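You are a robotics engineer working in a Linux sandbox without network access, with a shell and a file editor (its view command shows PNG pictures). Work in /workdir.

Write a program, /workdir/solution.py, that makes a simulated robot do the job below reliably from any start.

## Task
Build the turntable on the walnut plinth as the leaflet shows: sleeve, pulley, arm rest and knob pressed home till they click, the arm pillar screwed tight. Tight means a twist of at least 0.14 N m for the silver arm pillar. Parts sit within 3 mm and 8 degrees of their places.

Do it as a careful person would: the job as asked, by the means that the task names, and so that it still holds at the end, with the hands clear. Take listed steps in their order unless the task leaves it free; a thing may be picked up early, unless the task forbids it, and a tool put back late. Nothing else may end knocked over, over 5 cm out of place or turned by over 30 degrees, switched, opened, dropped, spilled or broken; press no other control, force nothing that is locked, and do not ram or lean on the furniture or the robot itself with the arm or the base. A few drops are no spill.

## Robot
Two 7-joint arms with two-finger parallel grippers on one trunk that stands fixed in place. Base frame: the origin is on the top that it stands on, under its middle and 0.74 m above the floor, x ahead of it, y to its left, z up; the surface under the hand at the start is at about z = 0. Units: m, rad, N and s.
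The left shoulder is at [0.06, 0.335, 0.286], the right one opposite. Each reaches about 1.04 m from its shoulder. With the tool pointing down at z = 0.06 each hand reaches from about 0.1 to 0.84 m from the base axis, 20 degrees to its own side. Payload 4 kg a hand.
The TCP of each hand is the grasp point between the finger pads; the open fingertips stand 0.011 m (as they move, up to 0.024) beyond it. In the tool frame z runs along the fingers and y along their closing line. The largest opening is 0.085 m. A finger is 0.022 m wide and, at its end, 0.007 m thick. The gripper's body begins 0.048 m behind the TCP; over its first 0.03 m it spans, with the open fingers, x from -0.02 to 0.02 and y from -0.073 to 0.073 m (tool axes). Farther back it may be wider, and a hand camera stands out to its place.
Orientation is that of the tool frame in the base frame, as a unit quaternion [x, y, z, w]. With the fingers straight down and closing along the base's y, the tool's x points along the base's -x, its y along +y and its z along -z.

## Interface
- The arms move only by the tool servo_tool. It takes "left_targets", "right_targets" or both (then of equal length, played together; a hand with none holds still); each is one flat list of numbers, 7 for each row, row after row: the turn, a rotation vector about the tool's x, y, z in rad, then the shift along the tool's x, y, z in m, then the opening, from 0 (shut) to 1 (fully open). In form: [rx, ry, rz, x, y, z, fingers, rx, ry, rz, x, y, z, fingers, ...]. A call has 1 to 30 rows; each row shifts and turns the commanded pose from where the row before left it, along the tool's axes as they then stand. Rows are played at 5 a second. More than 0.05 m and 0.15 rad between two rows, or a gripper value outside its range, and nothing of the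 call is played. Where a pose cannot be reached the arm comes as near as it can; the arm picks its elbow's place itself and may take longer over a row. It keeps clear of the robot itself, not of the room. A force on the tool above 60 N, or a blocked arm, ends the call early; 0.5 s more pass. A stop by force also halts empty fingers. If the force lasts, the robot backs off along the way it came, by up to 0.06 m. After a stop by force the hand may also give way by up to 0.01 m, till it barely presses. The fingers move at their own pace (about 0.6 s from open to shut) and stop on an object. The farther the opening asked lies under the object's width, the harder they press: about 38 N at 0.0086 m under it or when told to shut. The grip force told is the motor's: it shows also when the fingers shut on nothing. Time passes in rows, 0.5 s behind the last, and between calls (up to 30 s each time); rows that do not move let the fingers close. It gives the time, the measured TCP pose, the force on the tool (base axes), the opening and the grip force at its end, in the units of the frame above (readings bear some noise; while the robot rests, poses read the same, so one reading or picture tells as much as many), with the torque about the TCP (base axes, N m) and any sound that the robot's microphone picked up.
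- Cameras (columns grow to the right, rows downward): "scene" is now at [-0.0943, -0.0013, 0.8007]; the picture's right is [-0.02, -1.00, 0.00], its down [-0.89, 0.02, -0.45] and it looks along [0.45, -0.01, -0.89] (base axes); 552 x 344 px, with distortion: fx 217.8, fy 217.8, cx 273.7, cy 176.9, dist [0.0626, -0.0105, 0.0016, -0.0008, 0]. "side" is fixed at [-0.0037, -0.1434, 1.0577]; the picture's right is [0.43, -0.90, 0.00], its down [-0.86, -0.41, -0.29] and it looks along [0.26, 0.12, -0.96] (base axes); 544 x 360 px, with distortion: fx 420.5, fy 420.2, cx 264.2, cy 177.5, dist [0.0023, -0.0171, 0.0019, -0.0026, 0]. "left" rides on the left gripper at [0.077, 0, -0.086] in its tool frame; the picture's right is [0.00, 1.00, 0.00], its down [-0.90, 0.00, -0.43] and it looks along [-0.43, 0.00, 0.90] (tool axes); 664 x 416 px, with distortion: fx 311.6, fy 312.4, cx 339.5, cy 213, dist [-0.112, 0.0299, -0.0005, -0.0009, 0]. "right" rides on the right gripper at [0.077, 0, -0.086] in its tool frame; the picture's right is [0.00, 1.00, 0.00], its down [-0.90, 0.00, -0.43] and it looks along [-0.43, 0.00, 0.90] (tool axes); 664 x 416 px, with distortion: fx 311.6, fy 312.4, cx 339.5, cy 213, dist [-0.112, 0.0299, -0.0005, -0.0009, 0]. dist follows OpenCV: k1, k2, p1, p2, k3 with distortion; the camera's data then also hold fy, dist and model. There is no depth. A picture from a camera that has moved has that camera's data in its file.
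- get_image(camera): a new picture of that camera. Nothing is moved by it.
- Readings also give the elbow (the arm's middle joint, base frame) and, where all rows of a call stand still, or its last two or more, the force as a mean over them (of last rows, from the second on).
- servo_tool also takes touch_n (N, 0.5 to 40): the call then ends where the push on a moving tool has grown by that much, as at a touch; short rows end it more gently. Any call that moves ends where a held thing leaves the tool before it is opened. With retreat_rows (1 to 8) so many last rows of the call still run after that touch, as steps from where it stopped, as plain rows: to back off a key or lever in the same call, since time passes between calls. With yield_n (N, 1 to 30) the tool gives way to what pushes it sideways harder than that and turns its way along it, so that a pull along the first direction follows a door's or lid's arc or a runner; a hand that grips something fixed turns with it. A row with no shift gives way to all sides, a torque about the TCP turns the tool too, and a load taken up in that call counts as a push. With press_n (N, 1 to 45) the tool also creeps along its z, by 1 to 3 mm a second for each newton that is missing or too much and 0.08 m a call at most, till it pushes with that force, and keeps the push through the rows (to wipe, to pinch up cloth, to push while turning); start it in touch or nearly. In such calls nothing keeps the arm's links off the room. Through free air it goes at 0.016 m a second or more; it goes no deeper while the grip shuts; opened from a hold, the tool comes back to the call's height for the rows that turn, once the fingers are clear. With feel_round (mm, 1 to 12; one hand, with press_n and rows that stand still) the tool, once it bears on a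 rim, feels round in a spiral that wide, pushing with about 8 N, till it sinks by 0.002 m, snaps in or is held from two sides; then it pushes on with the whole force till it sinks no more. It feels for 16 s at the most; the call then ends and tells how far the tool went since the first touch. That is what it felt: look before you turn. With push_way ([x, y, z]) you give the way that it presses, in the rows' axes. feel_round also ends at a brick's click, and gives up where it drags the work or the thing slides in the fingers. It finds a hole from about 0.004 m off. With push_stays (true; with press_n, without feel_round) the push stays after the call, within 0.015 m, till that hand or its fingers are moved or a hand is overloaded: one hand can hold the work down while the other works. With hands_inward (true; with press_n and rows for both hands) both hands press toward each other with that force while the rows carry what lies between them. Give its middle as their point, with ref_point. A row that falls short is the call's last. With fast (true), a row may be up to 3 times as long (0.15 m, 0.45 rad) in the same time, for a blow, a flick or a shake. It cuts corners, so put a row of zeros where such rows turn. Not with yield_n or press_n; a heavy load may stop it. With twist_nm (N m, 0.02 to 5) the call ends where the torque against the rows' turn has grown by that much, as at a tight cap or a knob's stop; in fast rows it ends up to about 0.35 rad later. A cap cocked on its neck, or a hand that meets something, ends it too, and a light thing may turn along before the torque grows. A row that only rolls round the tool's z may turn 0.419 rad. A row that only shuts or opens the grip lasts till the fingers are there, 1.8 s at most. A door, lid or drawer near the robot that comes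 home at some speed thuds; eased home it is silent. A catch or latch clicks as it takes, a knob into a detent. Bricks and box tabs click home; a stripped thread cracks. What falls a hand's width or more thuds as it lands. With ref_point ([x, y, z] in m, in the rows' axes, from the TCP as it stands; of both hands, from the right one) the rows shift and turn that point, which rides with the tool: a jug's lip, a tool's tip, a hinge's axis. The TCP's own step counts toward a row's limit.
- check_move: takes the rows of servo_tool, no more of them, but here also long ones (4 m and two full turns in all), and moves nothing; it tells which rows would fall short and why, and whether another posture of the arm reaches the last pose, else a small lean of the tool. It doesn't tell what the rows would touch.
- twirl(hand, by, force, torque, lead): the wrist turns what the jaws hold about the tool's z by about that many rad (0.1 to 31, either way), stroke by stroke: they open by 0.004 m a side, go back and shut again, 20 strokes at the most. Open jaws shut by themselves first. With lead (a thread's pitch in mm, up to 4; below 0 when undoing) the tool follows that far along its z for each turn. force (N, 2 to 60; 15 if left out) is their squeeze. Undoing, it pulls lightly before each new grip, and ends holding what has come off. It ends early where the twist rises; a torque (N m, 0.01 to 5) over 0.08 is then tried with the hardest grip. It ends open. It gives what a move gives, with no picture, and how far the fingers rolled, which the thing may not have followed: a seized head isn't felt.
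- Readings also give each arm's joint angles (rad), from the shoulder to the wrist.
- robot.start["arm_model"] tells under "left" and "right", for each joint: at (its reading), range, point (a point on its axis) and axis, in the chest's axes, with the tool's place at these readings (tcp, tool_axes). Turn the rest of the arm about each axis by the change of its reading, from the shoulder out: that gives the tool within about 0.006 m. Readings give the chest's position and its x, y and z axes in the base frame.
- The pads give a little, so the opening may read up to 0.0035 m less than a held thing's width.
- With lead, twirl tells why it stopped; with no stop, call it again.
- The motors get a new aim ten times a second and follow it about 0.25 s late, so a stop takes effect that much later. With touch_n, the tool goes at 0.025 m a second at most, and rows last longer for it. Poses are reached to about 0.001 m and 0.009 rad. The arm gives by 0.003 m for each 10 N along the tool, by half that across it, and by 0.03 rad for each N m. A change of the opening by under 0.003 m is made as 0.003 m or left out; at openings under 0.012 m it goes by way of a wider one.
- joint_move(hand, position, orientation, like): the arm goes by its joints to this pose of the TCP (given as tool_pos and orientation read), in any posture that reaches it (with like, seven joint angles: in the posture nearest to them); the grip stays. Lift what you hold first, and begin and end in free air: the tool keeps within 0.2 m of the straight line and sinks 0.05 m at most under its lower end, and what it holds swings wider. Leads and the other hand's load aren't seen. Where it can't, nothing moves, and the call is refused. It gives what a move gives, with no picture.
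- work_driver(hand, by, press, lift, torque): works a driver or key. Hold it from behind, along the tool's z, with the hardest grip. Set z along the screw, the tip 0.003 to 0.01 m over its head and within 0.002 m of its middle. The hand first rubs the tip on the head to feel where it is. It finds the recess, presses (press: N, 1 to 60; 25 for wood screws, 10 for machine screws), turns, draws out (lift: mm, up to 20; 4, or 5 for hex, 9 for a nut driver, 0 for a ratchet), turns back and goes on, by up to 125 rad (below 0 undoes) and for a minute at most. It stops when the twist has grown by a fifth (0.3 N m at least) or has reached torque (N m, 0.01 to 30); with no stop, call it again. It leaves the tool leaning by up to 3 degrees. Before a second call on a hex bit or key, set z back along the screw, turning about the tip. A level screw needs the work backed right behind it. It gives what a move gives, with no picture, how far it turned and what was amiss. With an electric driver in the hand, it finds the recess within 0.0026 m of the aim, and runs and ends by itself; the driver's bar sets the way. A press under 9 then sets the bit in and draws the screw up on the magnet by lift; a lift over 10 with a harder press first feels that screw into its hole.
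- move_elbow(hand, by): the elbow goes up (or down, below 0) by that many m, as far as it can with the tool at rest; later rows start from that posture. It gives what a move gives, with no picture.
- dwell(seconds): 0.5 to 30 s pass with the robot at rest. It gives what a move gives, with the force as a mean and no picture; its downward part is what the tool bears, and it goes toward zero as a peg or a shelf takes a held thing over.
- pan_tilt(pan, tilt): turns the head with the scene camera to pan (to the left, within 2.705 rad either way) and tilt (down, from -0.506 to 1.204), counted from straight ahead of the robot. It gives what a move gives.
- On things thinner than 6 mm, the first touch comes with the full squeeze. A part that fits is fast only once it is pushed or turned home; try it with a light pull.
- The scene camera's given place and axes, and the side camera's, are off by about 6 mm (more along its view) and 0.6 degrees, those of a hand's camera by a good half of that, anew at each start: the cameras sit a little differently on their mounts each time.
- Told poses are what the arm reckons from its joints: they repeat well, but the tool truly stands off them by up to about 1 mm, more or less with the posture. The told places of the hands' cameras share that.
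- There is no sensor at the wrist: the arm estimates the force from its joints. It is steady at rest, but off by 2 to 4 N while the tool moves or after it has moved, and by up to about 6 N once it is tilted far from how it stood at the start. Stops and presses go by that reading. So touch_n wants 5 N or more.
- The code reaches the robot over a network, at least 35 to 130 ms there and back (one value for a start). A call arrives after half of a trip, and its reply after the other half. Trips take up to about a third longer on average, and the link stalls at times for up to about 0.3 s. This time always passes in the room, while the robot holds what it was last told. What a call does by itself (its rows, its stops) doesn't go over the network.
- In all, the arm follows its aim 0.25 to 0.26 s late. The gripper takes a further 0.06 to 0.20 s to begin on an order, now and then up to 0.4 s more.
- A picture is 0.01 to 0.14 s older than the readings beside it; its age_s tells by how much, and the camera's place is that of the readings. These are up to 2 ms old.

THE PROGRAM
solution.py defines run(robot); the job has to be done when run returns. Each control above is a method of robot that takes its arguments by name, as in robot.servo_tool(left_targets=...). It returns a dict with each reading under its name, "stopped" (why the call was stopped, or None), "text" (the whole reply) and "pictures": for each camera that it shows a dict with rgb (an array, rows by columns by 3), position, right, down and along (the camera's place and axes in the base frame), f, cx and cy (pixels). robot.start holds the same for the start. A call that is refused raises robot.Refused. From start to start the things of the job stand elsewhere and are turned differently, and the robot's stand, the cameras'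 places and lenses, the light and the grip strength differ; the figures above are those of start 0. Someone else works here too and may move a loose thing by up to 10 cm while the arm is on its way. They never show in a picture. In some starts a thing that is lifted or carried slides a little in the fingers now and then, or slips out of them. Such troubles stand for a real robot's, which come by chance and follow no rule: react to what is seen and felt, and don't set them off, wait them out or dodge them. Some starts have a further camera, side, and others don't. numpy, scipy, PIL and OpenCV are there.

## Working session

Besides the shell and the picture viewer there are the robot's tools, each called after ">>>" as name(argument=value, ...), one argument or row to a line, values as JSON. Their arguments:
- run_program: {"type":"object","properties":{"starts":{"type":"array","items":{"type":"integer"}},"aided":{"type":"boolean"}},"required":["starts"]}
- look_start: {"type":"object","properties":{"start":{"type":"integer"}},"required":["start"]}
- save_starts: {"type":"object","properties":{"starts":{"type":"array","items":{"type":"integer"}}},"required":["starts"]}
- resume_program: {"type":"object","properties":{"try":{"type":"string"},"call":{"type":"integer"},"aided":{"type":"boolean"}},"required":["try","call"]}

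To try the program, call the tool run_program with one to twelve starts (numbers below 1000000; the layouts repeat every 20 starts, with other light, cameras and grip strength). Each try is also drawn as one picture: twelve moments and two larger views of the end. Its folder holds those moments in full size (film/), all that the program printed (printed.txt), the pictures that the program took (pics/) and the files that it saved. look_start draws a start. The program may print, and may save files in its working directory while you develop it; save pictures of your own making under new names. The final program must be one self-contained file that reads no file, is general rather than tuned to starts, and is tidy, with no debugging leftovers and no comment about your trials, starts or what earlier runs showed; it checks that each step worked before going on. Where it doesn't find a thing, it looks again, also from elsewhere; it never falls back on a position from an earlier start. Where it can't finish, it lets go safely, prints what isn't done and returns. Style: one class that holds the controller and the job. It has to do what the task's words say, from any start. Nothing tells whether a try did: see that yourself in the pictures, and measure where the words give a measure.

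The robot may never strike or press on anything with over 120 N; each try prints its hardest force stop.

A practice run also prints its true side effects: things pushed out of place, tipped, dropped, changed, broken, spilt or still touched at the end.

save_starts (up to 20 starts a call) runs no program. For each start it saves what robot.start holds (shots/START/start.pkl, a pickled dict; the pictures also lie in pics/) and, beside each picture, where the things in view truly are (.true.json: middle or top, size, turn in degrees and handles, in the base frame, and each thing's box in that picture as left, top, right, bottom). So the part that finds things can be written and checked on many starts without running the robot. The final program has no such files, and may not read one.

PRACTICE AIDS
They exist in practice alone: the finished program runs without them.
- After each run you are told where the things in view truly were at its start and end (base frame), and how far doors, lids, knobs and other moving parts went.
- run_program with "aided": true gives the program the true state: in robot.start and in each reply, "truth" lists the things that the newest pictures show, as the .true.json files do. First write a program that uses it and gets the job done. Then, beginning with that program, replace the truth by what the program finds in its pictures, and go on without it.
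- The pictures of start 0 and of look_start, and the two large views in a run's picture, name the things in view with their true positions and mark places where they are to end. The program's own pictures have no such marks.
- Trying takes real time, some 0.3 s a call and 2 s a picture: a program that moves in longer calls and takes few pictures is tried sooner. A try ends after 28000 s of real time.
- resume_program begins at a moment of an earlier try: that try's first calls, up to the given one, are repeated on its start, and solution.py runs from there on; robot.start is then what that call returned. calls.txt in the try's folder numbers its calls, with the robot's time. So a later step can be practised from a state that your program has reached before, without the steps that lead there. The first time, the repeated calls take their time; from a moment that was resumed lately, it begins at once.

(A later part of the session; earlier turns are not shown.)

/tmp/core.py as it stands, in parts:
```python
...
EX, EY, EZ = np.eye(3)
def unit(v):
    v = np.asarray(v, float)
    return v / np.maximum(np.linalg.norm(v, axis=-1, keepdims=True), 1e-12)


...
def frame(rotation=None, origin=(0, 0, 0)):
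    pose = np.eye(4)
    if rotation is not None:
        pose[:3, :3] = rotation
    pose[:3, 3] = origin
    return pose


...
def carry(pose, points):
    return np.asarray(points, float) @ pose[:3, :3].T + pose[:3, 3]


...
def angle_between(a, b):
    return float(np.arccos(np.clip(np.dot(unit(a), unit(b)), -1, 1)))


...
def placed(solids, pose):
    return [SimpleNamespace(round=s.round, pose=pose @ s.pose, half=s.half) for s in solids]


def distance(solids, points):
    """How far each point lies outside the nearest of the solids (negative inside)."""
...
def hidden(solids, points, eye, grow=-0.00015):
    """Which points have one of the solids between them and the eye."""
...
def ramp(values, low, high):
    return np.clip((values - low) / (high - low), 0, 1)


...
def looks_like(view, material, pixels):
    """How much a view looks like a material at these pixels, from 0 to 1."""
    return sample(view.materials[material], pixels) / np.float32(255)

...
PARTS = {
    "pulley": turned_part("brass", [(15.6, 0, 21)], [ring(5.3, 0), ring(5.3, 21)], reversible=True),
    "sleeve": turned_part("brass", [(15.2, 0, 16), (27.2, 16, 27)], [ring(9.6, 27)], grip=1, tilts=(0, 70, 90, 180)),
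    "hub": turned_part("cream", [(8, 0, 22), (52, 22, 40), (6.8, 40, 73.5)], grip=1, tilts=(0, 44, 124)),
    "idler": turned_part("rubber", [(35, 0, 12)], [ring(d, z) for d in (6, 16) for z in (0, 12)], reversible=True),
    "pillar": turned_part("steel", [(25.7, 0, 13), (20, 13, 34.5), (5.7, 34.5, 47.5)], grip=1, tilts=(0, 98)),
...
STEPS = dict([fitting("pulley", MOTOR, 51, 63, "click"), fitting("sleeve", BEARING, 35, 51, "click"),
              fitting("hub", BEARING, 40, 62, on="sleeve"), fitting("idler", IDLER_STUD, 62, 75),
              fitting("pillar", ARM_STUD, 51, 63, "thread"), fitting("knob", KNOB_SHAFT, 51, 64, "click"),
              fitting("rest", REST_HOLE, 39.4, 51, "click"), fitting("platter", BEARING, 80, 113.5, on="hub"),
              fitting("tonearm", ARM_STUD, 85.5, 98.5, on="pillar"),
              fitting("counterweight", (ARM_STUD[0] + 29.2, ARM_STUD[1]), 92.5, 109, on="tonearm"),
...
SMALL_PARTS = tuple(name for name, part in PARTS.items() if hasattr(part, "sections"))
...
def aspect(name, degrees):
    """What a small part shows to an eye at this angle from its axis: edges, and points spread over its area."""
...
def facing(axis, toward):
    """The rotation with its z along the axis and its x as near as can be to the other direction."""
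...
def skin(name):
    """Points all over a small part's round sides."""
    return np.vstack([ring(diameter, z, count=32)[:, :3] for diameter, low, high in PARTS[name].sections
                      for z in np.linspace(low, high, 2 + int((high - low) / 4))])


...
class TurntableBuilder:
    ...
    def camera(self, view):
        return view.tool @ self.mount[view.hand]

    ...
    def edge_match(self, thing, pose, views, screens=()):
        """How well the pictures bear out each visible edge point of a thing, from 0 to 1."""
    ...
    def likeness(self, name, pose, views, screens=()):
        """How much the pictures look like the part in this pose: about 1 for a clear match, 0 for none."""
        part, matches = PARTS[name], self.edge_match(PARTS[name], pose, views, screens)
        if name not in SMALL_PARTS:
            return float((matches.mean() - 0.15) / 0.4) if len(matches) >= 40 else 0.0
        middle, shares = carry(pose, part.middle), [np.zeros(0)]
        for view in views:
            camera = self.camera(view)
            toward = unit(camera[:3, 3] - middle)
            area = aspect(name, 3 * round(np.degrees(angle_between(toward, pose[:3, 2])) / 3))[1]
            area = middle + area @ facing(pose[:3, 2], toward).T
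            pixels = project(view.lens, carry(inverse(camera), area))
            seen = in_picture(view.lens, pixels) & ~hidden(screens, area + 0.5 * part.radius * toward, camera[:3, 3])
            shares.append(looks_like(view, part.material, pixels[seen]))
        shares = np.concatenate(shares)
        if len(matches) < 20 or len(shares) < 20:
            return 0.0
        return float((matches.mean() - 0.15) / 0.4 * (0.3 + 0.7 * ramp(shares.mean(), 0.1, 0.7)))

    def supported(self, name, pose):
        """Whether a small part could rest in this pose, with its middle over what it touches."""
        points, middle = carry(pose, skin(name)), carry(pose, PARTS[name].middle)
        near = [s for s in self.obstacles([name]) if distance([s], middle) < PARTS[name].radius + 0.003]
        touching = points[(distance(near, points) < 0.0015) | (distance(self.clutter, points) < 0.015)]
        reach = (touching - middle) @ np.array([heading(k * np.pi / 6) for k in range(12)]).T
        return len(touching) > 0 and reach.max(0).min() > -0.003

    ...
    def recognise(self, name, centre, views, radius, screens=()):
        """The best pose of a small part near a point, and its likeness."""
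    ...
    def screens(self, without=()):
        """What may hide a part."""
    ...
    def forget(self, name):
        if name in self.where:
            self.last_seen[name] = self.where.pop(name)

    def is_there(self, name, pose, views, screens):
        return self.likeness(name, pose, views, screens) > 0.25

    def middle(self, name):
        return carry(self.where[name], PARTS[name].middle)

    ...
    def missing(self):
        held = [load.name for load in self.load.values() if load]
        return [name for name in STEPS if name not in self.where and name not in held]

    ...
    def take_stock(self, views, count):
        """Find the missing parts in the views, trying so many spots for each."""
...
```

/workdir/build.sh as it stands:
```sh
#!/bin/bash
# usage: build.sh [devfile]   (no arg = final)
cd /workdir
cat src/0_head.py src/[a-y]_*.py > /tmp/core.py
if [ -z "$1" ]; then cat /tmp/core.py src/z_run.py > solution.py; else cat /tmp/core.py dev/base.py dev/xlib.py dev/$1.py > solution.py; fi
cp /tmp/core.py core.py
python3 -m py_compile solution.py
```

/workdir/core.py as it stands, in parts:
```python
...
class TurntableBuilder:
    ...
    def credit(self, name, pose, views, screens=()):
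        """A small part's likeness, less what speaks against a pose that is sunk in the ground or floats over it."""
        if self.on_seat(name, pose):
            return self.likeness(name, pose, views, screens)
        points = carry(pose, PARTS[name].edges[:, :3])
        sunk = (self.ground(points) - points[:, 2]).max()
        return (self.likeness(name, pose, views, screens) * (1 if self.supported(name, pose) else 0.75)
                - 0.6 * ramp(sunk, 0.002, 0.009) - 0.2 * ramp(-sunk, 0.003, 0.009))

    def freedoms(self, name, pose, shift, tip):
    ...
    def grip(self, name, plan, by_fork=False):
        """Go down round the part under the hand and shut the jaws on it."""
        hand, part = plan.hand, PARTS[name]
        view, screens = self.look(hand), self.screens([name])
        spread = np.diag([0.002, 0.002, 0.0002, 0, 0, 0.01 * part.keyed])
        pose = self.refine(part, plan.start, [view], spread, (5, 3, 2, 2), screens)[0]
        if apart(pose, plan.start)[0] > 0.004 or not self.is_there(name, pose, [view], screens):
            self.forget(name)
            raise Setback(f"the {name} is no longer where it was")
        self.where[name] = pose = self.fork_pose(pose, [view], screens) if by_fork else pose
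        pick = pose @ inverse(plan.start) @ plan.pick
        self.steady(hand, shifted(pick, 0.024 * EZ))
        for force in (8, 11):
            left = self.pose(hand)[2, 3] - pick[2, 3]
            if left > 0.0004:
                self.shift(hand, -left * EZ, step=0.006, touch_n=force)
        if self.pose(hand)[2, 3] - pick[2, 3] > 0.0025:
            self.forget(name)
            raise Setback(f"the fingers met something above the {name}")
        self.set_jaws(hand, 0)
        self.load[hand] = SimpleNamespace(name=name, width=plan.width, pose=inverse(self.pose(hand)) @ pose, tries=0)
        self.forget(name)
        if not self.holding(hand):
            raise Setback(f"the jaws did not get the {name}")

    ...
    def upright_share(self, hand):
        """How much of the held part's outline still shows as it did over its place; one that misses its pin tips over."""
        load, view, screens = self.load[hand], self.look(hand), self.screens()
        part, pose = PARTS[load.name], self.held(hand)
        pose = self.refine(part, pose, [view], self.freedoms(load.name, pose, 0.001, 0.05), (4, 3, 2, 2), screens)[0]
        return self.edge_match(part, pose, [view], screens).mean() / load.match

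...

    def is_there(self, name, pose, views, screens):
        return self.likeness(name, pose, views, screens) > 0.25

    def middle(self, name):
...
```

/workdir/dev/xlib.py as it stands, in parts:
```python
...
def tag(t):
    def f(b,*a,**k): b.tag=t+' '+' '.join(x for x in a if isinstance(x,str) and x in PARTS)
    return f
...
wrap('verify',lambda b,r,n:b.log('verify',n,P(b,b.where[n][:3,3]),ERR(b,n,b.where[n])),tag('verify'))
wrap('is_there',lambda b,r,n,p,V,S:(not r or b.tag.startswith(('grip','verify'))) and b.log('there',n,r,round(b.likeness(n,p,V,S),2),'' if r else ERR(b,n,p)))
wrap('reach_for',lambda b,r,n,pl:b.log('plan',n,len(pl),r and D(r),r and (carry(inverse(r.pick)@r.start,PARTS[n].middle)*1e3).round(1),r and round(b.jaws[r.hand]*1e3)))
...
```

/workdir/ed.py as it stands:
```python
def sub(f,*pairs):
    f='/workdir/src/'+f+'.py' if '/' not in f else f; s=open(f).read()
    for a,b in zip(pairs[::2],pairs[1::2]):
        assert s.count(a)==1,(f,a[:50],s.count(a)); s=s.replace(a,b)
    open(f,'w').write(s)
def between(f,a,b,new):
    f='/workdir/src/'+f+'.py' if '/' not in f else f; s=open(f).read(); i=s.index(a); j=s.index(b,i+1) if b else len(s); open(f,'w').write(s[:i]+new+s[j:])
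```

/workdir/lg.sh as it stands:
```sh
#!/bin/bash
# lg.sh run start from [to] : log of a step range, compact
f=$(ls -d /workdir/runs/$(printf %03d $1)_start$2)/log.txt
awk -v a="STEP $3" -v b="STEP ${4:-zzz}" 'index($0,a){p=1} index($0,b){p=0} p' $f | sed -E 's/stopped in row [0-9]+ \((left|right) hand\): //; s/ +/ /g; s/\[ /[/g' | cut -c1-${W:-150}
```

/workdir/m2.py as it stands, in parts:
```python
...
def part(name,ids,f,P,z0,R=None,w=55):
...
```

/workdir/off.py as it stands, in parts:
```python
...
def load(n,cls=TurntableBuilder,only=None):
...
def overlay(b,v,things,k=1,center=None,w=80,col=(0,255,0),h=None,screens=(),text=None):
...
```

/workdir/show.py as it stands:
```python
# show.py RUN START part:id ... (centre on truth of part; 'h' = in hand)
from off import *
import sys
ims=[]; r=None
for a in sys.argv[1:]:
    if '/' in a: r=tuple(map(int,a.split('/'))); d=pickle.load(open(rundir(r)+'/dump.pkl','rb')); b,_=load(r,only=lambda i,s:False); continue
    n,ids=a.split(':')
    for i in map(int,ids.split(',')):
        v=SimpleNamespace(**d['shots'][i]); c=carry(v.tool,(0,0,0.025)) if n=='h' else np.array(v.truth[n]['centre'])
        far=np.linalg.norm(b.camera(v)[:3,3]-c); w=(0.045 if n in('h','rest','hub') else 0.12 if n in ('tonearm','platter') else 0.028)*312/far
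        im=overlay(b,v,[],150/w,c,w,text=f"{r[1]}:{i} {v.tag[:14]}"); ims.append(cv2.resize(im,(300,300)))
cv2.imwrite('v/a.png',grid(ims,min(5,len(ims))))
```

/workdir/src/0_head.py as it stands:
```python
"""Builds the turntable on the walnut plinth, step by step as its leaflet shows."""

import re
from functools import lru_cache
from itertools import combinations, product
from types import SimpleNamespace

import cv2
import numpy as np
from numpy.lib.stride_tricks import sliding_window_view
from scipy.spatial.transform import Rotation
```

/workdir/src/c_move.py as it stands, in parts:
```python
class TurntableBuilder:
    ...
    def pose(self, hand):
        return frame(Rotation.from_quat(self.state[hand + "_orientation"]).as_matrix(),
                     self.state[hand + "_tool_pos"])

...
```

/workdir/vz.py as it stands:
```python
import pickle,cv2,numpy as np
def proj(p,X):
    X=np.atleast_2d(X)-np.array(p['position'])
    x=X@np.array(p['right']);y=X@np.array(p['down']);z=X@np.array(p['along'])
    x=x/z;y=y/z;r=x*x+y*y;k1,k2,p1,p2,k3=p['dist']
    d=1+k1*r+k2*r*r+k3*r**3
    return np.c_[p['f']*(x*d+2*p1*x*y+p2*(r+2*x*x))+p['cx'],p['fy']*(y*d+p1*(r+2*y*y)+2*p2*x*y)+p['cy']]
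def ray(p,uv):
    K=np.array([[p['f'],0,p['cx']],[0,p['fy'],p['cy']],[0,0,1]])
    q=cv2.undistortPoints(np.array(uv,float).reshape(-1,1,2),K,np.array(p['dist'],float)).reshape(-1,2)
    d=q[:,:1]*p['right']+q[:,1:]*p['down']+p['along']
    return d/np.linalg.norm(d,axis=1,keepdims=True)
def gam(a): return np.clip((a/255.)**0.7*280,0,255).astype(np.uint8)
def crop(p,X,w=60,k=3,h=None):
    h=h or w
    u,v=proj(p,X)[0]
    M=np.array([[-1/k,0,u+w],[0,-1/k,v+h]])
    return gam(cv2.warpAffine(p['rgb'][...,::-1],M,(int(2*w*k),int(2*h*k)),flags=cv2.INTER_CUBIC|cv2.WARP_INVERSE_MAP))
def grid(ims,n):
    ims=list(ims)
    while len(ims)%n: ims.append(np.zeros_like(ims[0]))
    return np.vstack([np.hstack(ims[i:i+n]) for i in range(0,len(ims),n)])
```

```bash
cd /workdir; for n in pulley sleeve hub idler pillar knob rest platter tonearm counterweight adapter weight; do echo "$n: $(grep -h "upright $n" runs/031_*/log.txt | awk '{printf "%s(%s) ", $6,$7}')"; done; W=170 ./lg.sh 31 85 knob rest | grep -v unwind | head -40; W=170 ./lg.sh 31 97 pulley sleeve | grep -v unwind | head -24;  W=170 ./lg.sh 31 97 rest platter | grep -v unwind | head -50
```

```text
pulley: 1.36(0.53) 0.93(0.46) 0.81(0.59) 0.74(0.48) 0.94(0.52) 0.69(0.41) 
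sleeve: 0.76(0.37) 0.91(0.4) 0.95(0.43) 0.86(0.67) 1.06(0.31) 0.97(0.56) 
hub: 1.07(0.68) 1.01(0.64) 1.13(0.66) 1.11(0.7) 1.11(0.69) 1.03(0.81) 
idler: 0.79(0.52) 0.83(0.5) 0.79(0.52) 0.68(0.49) 0.72(0.55) 0.75(0.53) 
pillar: 1.07(0.41) 1.04(0.48) 1.3(0.32) 0.97(0.41) 1.01(0.43) 0.81(0.5) 
knob: 0.73(0.63) 0.4(0.75) 0.78(0.66) 0.8(0.61) 0.84(0.64) 0.95(0.61) 
rest: 0.71(0.26) 1.05(0.37) 0.99(0.65) 0.99(0.52) 0.96(0.29) 0.94(0.6) 
platter: 1.06(0.58) 1.13(0.58) 0.96(0.64) 0.98(0.63) 0.99(0.67) 1.0(0.64) 
tonearm: 1.05(0.4) 1.05(0.47) 1.05(0.48) 1.0(0.43) 1.15(0.38) 1.09(0.4) 
counterweight: 1.31(0.34) 1.17(0.4) 1.05(0.44) 1.14(0.43) 1.22(0.39) 1.05(0.48) 
adapter: 0.88(0.61) 1.08(0.66) 0.85(0.52) 0.68(0.57) 0.8(0.64) 0.87(0.65) 
weight: 1.22(0.32) 1.27(0.31) 0.98(0.39) 1.1(0.42) 0.96(0.34) 0.95(0.53) 
[265 527s v58] == STEP knob
[278 550s v62] there rest False -0.26 err[-1.1 -1.7 -0.3] tilt90/90
[278 550s v62] inspect knob 0.03 GONE
[278 550s v62] search ['knob']
[285 555s v64] survey left 2
[299 577s v66] survey right 2
[299 577s v66] there rest False -0.01 err[-1.1 -1.7 -0.3] tilt90/90
[299 577s v66] finds knob 4 1.18/1
[299 577s v66] stock missing []
[299 577s v66] plan knob 0 None None None
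[304 594s v66] plan knob 16 l7.7/6>0 [-4. -0. 18.7] 39
[305 594s v67] there knob True 1.21 
[309 598s v67] gripped l [-224.2 -176.5 11.5] F [-0.8, -0.2, -1.6] w 0.0235 
[313 605s v67] lower33.5/5 l [-57.3 -99.2 62.7] F [0.4, -0.6, 0.5] w 0.0235 touch
[315 607s v67] put l [-47.7 -108.4 130.9] F [-0.8, 0.5, -0.3] w 0.0343 
[321 615s v69] inspect knob 0.89 err[-0.1 -0.3 -0.6] tilt90/89
[327 635s v69] plan knob 3 r4.9/52>-38 [-1.4 0. 24.4] 39
[328 635s v70] there knob True 0.9 
[332 640s v70] gripped r [-41.6 -112.5 62.5] F [0.9, 1.5, -0.5] w 0.024 
[336 647s v71] drift [-0.6 -0.2 0.8] 0.79
[339 651s v72] side view True
[339 651s v72] drift [0.5 -0.6 -0.1] 0.88
[341 656s v72] inhand [-0.4 0.4 -2.3] [0. -2. 0.1] 0.75 err[-1.4 -0.1 -0.1] tilt2/1
[345 660s v72] lower21.9/6 r [-80.7 120.2 52.8] F [0.3, -0.3, 1.4] w 0.024 touch
[346 660s v73] upright knob 0.4 0.75 err[-0.7 -0.1 -0.2] tilt0/3
[346 660s v73] REPORT Setback: the knob has tipped in the fingers.
[353 667s v75] plinth [-0.37 -0.57 0. ] plinth [0.35 0.81 42. ] z[9. 75.] tilt0 yaw-90.0
[356 671s v76] drift [-0.4 0.1 0.4] 0.8
[359 676s v77] side view True
[359 676s v77] drift [0.3 -0.3 0.4] 0.89
[361 681s v77] inhand [1.4 0.3 0.3] [-0.1 4.1 -0.1] 0.48 err[-0.2 -0.6 0.8] tilt4/3
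[364 682s v78] drift [-0.2 0.2 0.5] 0.82
[367 686s v79] side view True
[367 686s v79] drift [0.1 -0.9 0.2] 0.86
[369 691s v79] inhand [-0.1 -0.4 0.1] [0.1 0.4 0.1] 0.48 err[-0.4 -0.6 1. ] tilt0/2
[371 694s v79] lower22.1/6 r [-79.7 120.3 53.2] F [-0.5, 0.3, 0.9] w 0.024 touch
[376 700s v79] pressed 18 maxF 16.6 
[380 708s v79] plan knob 6 r1.1/0>-0 [0. 0. 33.2] 0
[381 708s v80] drift [0.1 0.5 -0.5] 0.73
[384 711s v80] lower18.8/6 r [-80.1 120.8 94.2] F [0.2, 0.5, -0.4] w 0.0 touch
[95 174s v27] == STEP pulley
[101 210s v29] there pillar False -0.06 err[0.6 0.5 -0.2] tilt0/0
[101 210s v29] inspect pulley 0.62 err[-218.6 190.7 -1.8] tilt93/172
[101 210s v29] plan pulley 0 None None None
[101 210s v29] plan pulley 0 None None None
[101 210s v29] REPORT Setback: no hand can bring the pulley to its place.
[108 222s v31] plinth [0.05 -1.43 0. ] plinth [-0.3 1.14 42. ] z[9. 75.] tilt0 yaw-90.0
[120 239s v35] there weight False -0.15 err[0.1 0.6 0. ] tilt0/0
[120 239s v35] there pillar False -0.0 err[0.6 0.5 -0.2] tilt0/0
[120 239s v35] inspect pulley 0.26 GONE
[120 239s v35] search ['pulley']
[127 248s v37] survey left 2
[137 268s v39] survey right 2
[137 268s v39] finds pulley 4 1.15/2 0.08/28 0.06/117
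[137 268s v39] stock missing []
[139 274s v39] plan pulley 6 r3.3/25>15 [-0.5 0. 22.5] 32
[140 274s v40] there pulley True 0.76 
[145 280s v40] gripped r [53.3 -436.8 0.4] F [-0.2, -1.2, 1.6] w 0.0156 
[149 285s v41] drift [-0. 1.4 0.6] 0.88
[149 285s v41] side view False
[149 285s v41] inhand [-0.5 0.1 -0.1] [0. 0.4 -0. ] 0.41 err[0.1 -0.5 -0. ] tilt1/177
[152 290s v41] lower21.4/6 r [50.7 85.9 64.7] F [0.6, -0.1, 1.6] w 0.0156 touch
[153 291s v41] lower18.0/8 r [50.8 85.7 64.3] F [0.8, 0.1, 1.0] w 0.0156 touch
[154 294s v41] servo_tool r [50.3 85.3 51.8] F [-0.2, -0.1, 2.3] w 0.0156 the right tool went since the first touch: [-0.0003, -0.0003, -0.0124] | it sank and bears again
[390 732s v86] == STEP rest
[396 740s v88] inspect rest 0.87 err[-0.2 -0.1 -0.3] tilt90/90
[396 740s v88] plan rest 0 None None None
[398 750s v88] plan rest 16 l8.1/1>-0 [-15.1 -0. 19. ] 32
[399 750s v89] there rest True 0.65 
[404 756s v89] gripped l [37.9 -304.1 16.8] F [1.7, -2.2, -1.4] w 0.0156 
[408 764s v89] lower34.0/5 l [-21.7 -93.5 58.4] F [-0.3, 0.9, -0.5] w 0.0156 touch
[410 766s v89] put l [-37.3 -93.1 126.8] F [0.2, 0.3, -2.2] w 0.0212 
[416 772s v91] inspect rest 0.79 err[-0.4 -0.5 -0.3] tilt90/90
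[419 785s v91] plan rest 6 l6.3/38>-52 [2.8 -0. 24.8] 20
[420 785s v92] there rest False 0.23 err[-0.2 0.5 -0.3] tilt90/90
[420 785s v92] REPORT Setback: the rest is no longer where it was.
[427 793s v94] plinth [-0.11 -0.29 0. ] plinth [-0.11 0.57 42. ] z[9. 75.] tilt0 yaw-90.0
[427 793s v94] search ['rest']
[440 806s v98] survey left 4
[444 817s v98] survey right 0
[444 817s v98] there tonearm False 0.2 err[0.4 -0.1 -1.1] tilt1/0
[444 817s v98] finds rest 4 0.62/23 0.02/371 -0.13/101
[444 817s v98] stock missing []
[450 848s v100] inspect rest 0.69 err[-0.1 0.6 -0. ] tilt90/90
[455 869s v100] plan rest 6 l6.0/45>-45 [7.5 -0. 19.8] 32
[456 869s v101] there rest False 0.2 err[-0.6 0.6 -0. ] tilt90/90
[456 869s v101] REPORT Setback: the rest is no longer where it was.
[463 877s v103] plinth [-0.12 0.53 0. ] plinth [0.01 0.04 42. ] z[9. 75.] tilt0 yaw-90.0
[463 877s v103] search ['rest']
[473 887s v106] survey left 3
[476 896s v106] survey right 0
[476 896s v106] finds rest 3 0.81/1 0.04/249 0.00/174
[476 896s v106] stock missing []
[488 935s v110] inspect rest 0.63 err[-0.3 0.5 -0.3] tilt90/90
[491 950s v110] plan rest 6 r6.4/38>52 [-2.8 -0. 24.8] 32
[492 950s v111] there rest True 0.64 
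[495 955s v111] gripped r [-21.3 -93.3 58.7] F [-1.9, -0.8, 1.6] w 0.016 
[499 961s v112] drift [0.6 0.4 0.1] 0.69
[499 961s v112] inhand [0.1 -0. -0. ] [0.3 -0. 0.1] 0.6 err[-0.4 0.4 0.6] tilt0/0
[502 965s v112] lower13.3/6 r [-29.1 -111.5 42. ] F [-1.9, 4.3, 2.2] w 0.016 
[503 965s v113] upright rest 0.94 0.6 err[-0.4 0.5 -0.2] tilt0/0
[507 971s v113] plan rest 6 r1.2/0>-0 [0. 0. 46.6] 34
[508 971s v114] there rest True 1.26 
[513 976s v114] gripped r [-29.2 -111.7 42. ] F [-0.4, 0.5, 1.5] w 0.0175 
[518 983s v114] plan rest 6 r1.1/0>-0 [0. 0. 46.6] 34
[519 983s v115] there rest True 1.27 
[522 987s v115] gripped r [-28.7 -111.3 42. ] F [0.2, 0.8, 2.3] w 0.0179 
[527 992s v115] pressed 20 maxF 19.5 
[531 998s v115] plan rest 6 r1.1/0>-0 [0. 0. 54.6] 0
[532 998s v116] drift [1. 0.5 0.2] 0.78
[535 1002s v116] lower18.8/6 r [-28.9 -111. 126.3] F [-0.6, 1.4, 1.9] w 0.0 touch
[536 1003s v116] lower5.3/8 r [-28.5 -110.7 126.4] F [-0.8, 1.6, 1.2] w 0.0 touch
[536 1003s v116] proud rest -1.6
[539 1007s v116] NOTE servo_tool heard: snap
```

```bash
cd /workdir; export OMP_NUM_THREADS=1 OPENBLAS_NUM_THREADS=1; awk '/STEP pulley/{exit} {print}' runs/031_start97/log.txt | grep -v unwind | cut -c1-140; grep -h "there .* \(True\|False\)" runs/02[1-9]_*/log.txt runs/031_*/log.txt | awk '{k=$6; v=$7; if (k=="True") t[int(v*10)]++;} END{for(i=2;i<8;i++) printf "T%d:%d ", i, t[i]; print ""}'; python3 show.py 31/97 sleeve:27,28 pulley:35,36,37
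```

```text
[44 57s v13] survey right 9
[89 134s v25] survey left 8
[89 134s v25] finds adapter 25 1.78/1
[89 134s v25] finds knob 25 1.41/0
[89 134s v25] finds hub 25 1.63/0
[89 134s v25] finds idler 25 1.77/1
[89 134s v25] finds platter 25 1.10/5
[89 134s v25] finds weight 25 1.17/1
[89 134s v25] finds tonearm 25 0.75/1 -0.01/177 -0.09/163
[89 134s v25] finds sleeve 25 1.41/1
[89 134s v25] finds counterweight 25 1.50/1
[89 134s v25] finds pulley 25 0.29/396 0.14/295 0.12/388
[95 174s v27] there knob False 0.21 err[-0.   0.2  0. ] tilt0/0
[95 174s v27] inspect pulley 0.74 err[-218.6  189.2   -4.2] tilt90/172
[95 174s v27] finds rest 25 0.65/0 0.33/218 0.08/400
[95 174s v27] finds pillar 25 0.85/1 0.09/329 0.01/312
[95 174s v27] stock missing []
[95 174s v27] stock missing []
T2:3 T3:7 T4:10 T5:29 T6:45 T7:96 
```

View /workdir/v/a.png

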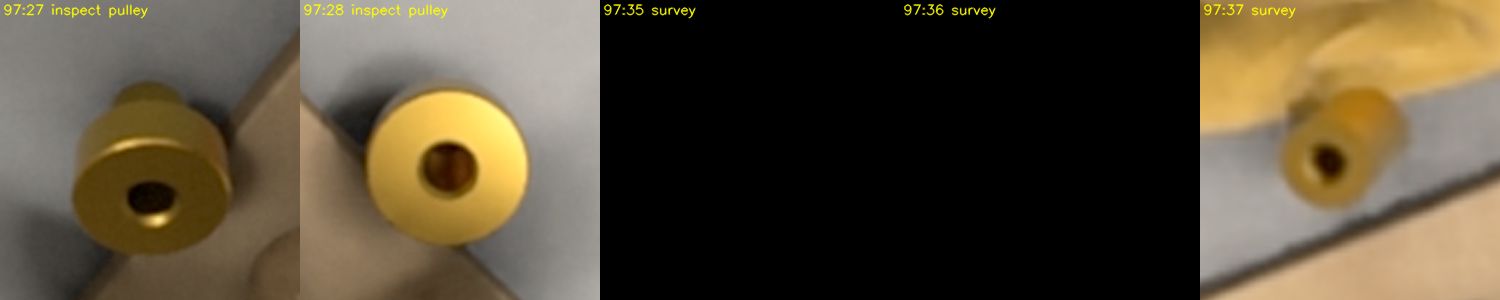

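```bash
cd /workdir; export OMP_NUM_THREADS=1 OPENBLAS_NUM_THREADS=1; grep -n "\.on\b" src/*.py; grep -n "^def distance" -A16 src/a_geo.py; grep -n "^def skin" -A10 src/*.py; cat bench.py | head -40
```

```text
94:def distance(solids, points):
95-    """How far each point lies outside the nearest of the solids (negative inside)."""
96-    best = np.full(points.shape[:-1], np.inf)
97-    for solid in solids:
98-        local = np.abs((points - solid.pose[:3, 3]) @ solid.pose[:3, :3])
99-        if solid.round:
100-            over = np.stack([np.hypot(local[..., 0], local[..., 1]), local[..., 2]], -1) - solid.half[1:]
101-        else:
102-            over = local - solid.half
103-        outside = np.sqrt((np.maximum(over, 0) ** 2).sum(-1))
104-        best = np.minimum(best, outside + np.minimum(over.max(-1), 0))
105-    return best
106-
107-
108-def hidden(solids, points, eye, grow=-0.00015):
109-    """Which points have one of the solids between them and the eye."""
110-    covered = np.zeros(len(points), bool)
src/b_models.py:148:def skin(name):
src/b_models.py-149-    """Points all over a small part's round sides."""
src/b_models.py-150-    return np.vstack([ring(diameter, z, count=32)[:, :3] for diameter, low, high in PARTS[name].sections
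src/b_models.py-151-                      for z in np.linspace(low, high, 2 + int((high - low) / 4))])
src/b_models.py-152-
src/b_models.py-153-
src/b_models.py-154-def lowest(thing, pose):
src/b_models.py-155-    return carry(pose, thing.edges[:, :3])[:, 2].min()
src/b_models.py-156-
src/b_models.py-157-
src/b_models.py-158-# ---------------------------------------------------------------- the robot
# close-up benchmark: recognise at (noisy) true centre from the 2 close-ups of each part
from off import *
import sys
R=[(8,s) for s in (31,32,33,34,35,36,37,38,39,29,22,24)]+[(20,s) for s in (0,1,2,11)]
want=sys.argv[1:] or SMALL_PARTS; ims=[]; rng=np.random.default_rng(0); t0=time.time(); stat={}
for r in R:
    b,V=load(r,only=lambda i,s:s['tag'].split(' ')[-1] in want and (r[0]==8 or s['tag'].startswith('inspect'))); V=[v for v in V if v]; b.where={}
    b.clutter=placed([cylinder(190,0,60,37,-540)],b.board)
    G=[]
    for v in V:
        n=v.tag.split(' ')[-1]
        if G and G[-1][0]==n and len(G[-1][1])<2 and v.id==G[-1][1][-1].id+1: G[-1][1].append(v)
        else: G.append((n,[v]))
    for n,W in G:
        if len(W)<2 or n not in W[-1].truth or W[0].truth.get(n)!=W[1].truth[n]: continue
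        t=W[-1].truth[n]; c=np.array(t['centre']); S=b.screens()
        p,l=b.recognise(n,c+rng.normal(0,0.001,3),W,0.008,S); e=(bmid(n,p)-c)*1e3; dt=tilt(p)-t['tilt']
        if PARTS[n].reversible: dt=min(abs(dt),abs(180-tilt(p)-t['tilt']))
        stat.setdefault(n,[]).append(l)
        ex=f"bore{b.bore_shows(n,p,W,S):.2f}" if n=='knob' else ''
        if np.linalg.norm(e)>2.2 or abs(dt)>4 or l<0.45 or (n=='knob' and t['tilt']>0): print(r,W[0].id,n,round(l,2),e,round(tilt(p)),t['tilt'],b.supported(n,p),ex)
        if len(want)==1:
            v=W[0]; far=np.linalg.norm(b.camera(v)[:3,3]-c); w=1.3*PARTS[n].radius*312/far
            ims.append(cv2.resize(overlay(b,v,[(PARTS[n],p)],100/w,c,w,text=f"{r[1]}:{v.id} {l:.2f}"),(200,200)))
print({n:(len(l),round(min(l),2),round(np.median(l),2)) for n,l in stat.items()},round(time.time()-t0))
if ims: cv2.imwrite('v/a.png',grid(ims,7))
```

```bash
cd /workdir; export OMP_NUM_THREADS=1 OPENBLAS_NUM_THREADS=1; cat > e1.py <<'E'
from ed import *
sub('e_find','''"""A small part's likeness, less what speaks against a pose that is sunk in the ground or floats over it."""''',
'''"""A small part's likeness, less what speaks against a pose that floats, or is sunk in the ground or another part."""''',
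'''        return (self.likeness(name, pose, views, screens) * (1 if self.supported(name, pose) else 0.75)
                - 0.6 * ramp(sunk, 0.002, 0.009) - 0.2 * ramp(-sunk, 0.003, 0.009))
''','''        others = [solid for other, at in self.where.items() if other not in (name, STEPS[name].on)
                  for solid in placed(PARTS[other].solids, at)]
        inside = -distance(others, carry(pose, skin(name))).min()
        return (self.likeness(name, pose, views, screens) * (1 if self.supported(name, pose) else 0.75)
                - 0.6 * ramp(sunk, 0.002, 0.009) - 0.2 * ramp(-sunk, 0.003, 0.009) - 0.6 * ramp(inside, 0.0035, 0.006))
''')
sub('h_track','''    def is_there(self, name, pose, views, screens):
        return self.likeness(name, pose, views, screens) > 0.25
''','''    def is_there(self, name, pose, views, screens, least=0.25):
        return self.likeness(name, pose, views, screens) > least
''')
sub('g_hands','''not self.is_there(name, pose, [view], screens):
            self.forget(name)''','''not self.is_there(name, pose, [view], screens, 0.13):
            self.forget(name)''',
'''.mean() / load.match''','''.mean() / min(load.match, 0.55)''')
sub('/workdir/dev/xlib.py','''lambda b,r,n,p,V,S:(not r''','''lambda b,r,n,p,V,S,*a:(not r''')
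E
python3 e1.py; ./build.sh a1; cat > t32.py <<'E'
from off import *
import sys
def bmid(n,pose):
    e=PARTS[n].edges[:,:3]; return carry(pose,(e.min(0)+e.max(0))/2)
b,V=load((31,97),only=lambda i,s:i<29)
b.where={}; b.fitted=[]; W=V[:25]
T=V[24].truth
def ex(name,finds):
    print('examine',name,[(round(f.credit,2),(f.middle*1e3).round()) for f in finds])
    if name=='pulley' and 'sleeve' in b.where:
        print(b.recognise(name,b.middle('sleeve')-0.012*EZ,V[25:27],0.008,b.screens([name]))[1])
b.examine=ex
for c in (6,15):
    b.take_stock(W,c); print(b.missing())
for n,p in b.where.items(): print(n,((bmid(n,p)-T[n]['centre'])*1e3).round(1))
print(T['pulley'])
E
python3 t32.py
```

```text
examine pulley [(np.float64(0.14), array([ 179., -210.,    8.])), (np.float64(0.12), array([ 131., -126.,   17.]))]
0.6764762735960779
['pulley']
[]
adapter [0.7 0.4 0. ]
idler [0.4 0.6 0. ]
hub [ 0.3 -0.3 -0.2]
knob [-0.   0.2  0. ]
platter [ 0.6 -0.2  4.7]
weight [0.1 0.6 0. ]
tonearm [ 0.4 -0.1 -1.1]
counterweight [0.4 0.6 0. ]
sleeve [ 0.4  0.2 -0.5]
pillar [ 0.6  0.5 -0.2]
rest [ 0.2  0.3 -0.3]
pulley [-0.8 -0.7  0.7]
{'name': 'brass motor pulley', 'centre': [0.4, -0.405, 0.012], 'size': [0.016, 0.015, 0.021], 'yaw': 9.0, 'tilt': 172, 'foot_top_z': [0.0, 0.023]}
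```

```bash
cd /workdir; export OMP_NUM_THREADS=1 OPENBLAS_NUM_THREADS=1; cat > e1.py <<'E'
from ed import *
sub('e_find','''carry(pose, skin(name))).min()
        return (self''','''carry(pose, np.vstack([skin(name), PARTS[name].middle]))).min()
        return (self''')
E
python3 e1.py; ./build.sh a1; python3 t32.py | head -4
```

```text
examine pulley [(np.float64(0.14), array([ 179., -210.,    8.])), (np.float64(0.12), array([ 131., -126.,   17.]))]
0.6764762735960779
['pulley']
[]
```

```bash
cd /workdir; export OMP_NUM_THREADS=1 OPENBLAS_NUM_THREADS=1; cat > t33.py <<'E'
from off import *
b,V=load((31,97),only=lambda i,s:i in(25,26))
T=V[25].truth; b.fitted=[]
b.where={'sleeve':frame(None,np.array(T['sleeve']['centre'])-(0,0,0.0135))}
print(T['sleeve'])
W=V[25:27]; S=b.screens(['pulley'])
p,c=b.recognise('pulley',b.middle('sleeve')-0.012*EZ,W,0.008,S)
print(p,c,carry(p,PARTS['pulley'].middle)*1e3, len(b.edge_match(PARTS['pulley'],p,W,S)), distance(placed(PARTS['sleeve'].solids,b.where['sleeve']),carry(p,np.vstack([skin('pulley'),PARTS['pulley'].middle]))).min())
cv2.imwrite('v/a.png',grid([overlay(b,v,[(PARTS['pulley'],p)],4,b.middle('sleeve'),50,screens=S) for v in W],2))
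E
python3 t33.py
```

```text
{'name': 'brass bearing sleeve', 'centre': [0.181, -0.211, 0.014], 'size': [0.028, 0.027, 0.027], 'yaw': 85.0, 'tilt': 0, 'foot_top_z': [0.0, 0.027]}
[[ 0.98  0.19  0.11  0.18]
 [ 0.1   0.02 -0.99 -0.21]
 [-0.19  0.98  0.    0.01]
 [ 0.    0.    0.    1.  ]] 0.7768374913831696 [ 180.61 -215.73    7.77] 29 -0.002852771163704408
```

View /workdir/v/a.png

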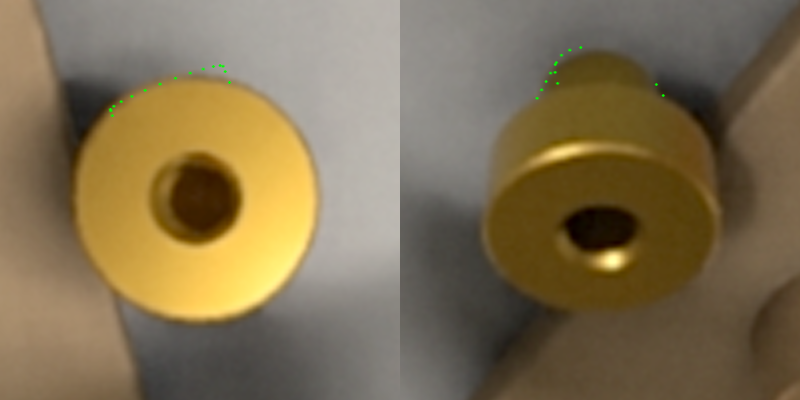

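```bash
cd /workdir; export OMP_NUM_THREADS=1 OPENBLAS_NUM_THREADS=1; cat > e1.py <<'E'
from ed import *
sub('e_find','''        inside = -distance(others, carry(pose, np.vstack([skin(name), PARTS[name].middle]))).min()
''','''        inside = -distance(others, carry(pose, np.vstack([skin(name), skin(name) * EZ]))).min()
''',
'''        middle, shares = carry(pose, part.middle), [np.zeros(0)]
''','''        middle, shares, shown = carry(pose, part.middle), [np.zeros(0)], 0
''',
'''            shares.append(looks_like(view, part.material, pixels[seen]))
''','''            shares.append(looks_like(view, part.material, pixels[seen]))
            shown = max(shown, seen.mean())
''',
'''        return float((matches.mean() - 0.15) / 0.4 * (0.3 + 0.7 * ramp(shares.mean(), 0.1, 0.7)))
''','''        return float((matches.mean() - 0.15) / 0.4 * (0.3 + 0.7 * ramp(shares.mean(), 0.1, 0.7)) * ramp(shown, 0.1, 0.35))
''')
E
python3 e1.py; ./build.sh a1; python3 t32.py | head -4; cat > t34.py <<'E'
from off import *
# visible share in verify views
for s in (96,81,85,97,93,95):
    b,V=load((31,s),only=lambda i,s:s['tag'].startswith('verify')); V=[v for v in V if v]; W=dict(b.where); out=[]; done=set()
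    for v in V:
        n=v.tag.split()[1]
        if n in done or n not in SMALL_PARTS: continue
        done.add(n); b.where={m:W[m] for m in list(STEPS)[:list(STEPS).index(n)]}; part=PARTS[n]; pose=W[n]
        middle=carry(pose,part.middle); camera=b.camera(v); toward=unit(camera[:3,3]-middle)
        area=aspect(n,3*round(np.degrees(angle_between(toward,pose[:3,2]))/3))[1]; area=middle+area@facing(pose[:3,2],toward).T
        out.append(f"{n[:3]}{(~hidden(b.screens([n]),area+0.5*part.radius*toward,camera[:3,3])).mean():.2f}")
    print(s,*out)
E
python3 t34.py
```

```text
examine pulley [(np.float64(0.14), array([ 179., -210.,    8.])), (np.float64(0.12), array([ 131., -126.,   17.]))]
-0.3252216960647053
['pulley']
[]
96 pul1.00 sle1.00 hub1.00 idl0.99 pil1.00 kno1.00 res1.00 cou0.94 ada0.94 wei1.00
81 pul1.00 sle1.00 hub1.00 idl0.95 pil1.00 kno1.00 res1.00 cou0.94 ada0.95 wei1.00
85 pul1.00 sle1.00 hub1.00 idl0.95 pil1.00 kno1.00 res1.00 cou0.94 ada0.95 wei1.00
97 pul1.00 sle1.00 hub1.00 idl0.98 pil1.00 kno1.00 res1.00 cou0.95 ada0.94 wei1.00
93 pul1.00 sle1.00 hub1.00 idl0.99 pil1.00 kno1.00 res1.00 cou0.95 ada0.95 wei1.00
95 pul1.00 sle1.00 hub1.00 idl0.99 pil1.00 kno1.00 res1.00 cou0.94 ada0.94 wei1.00
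```

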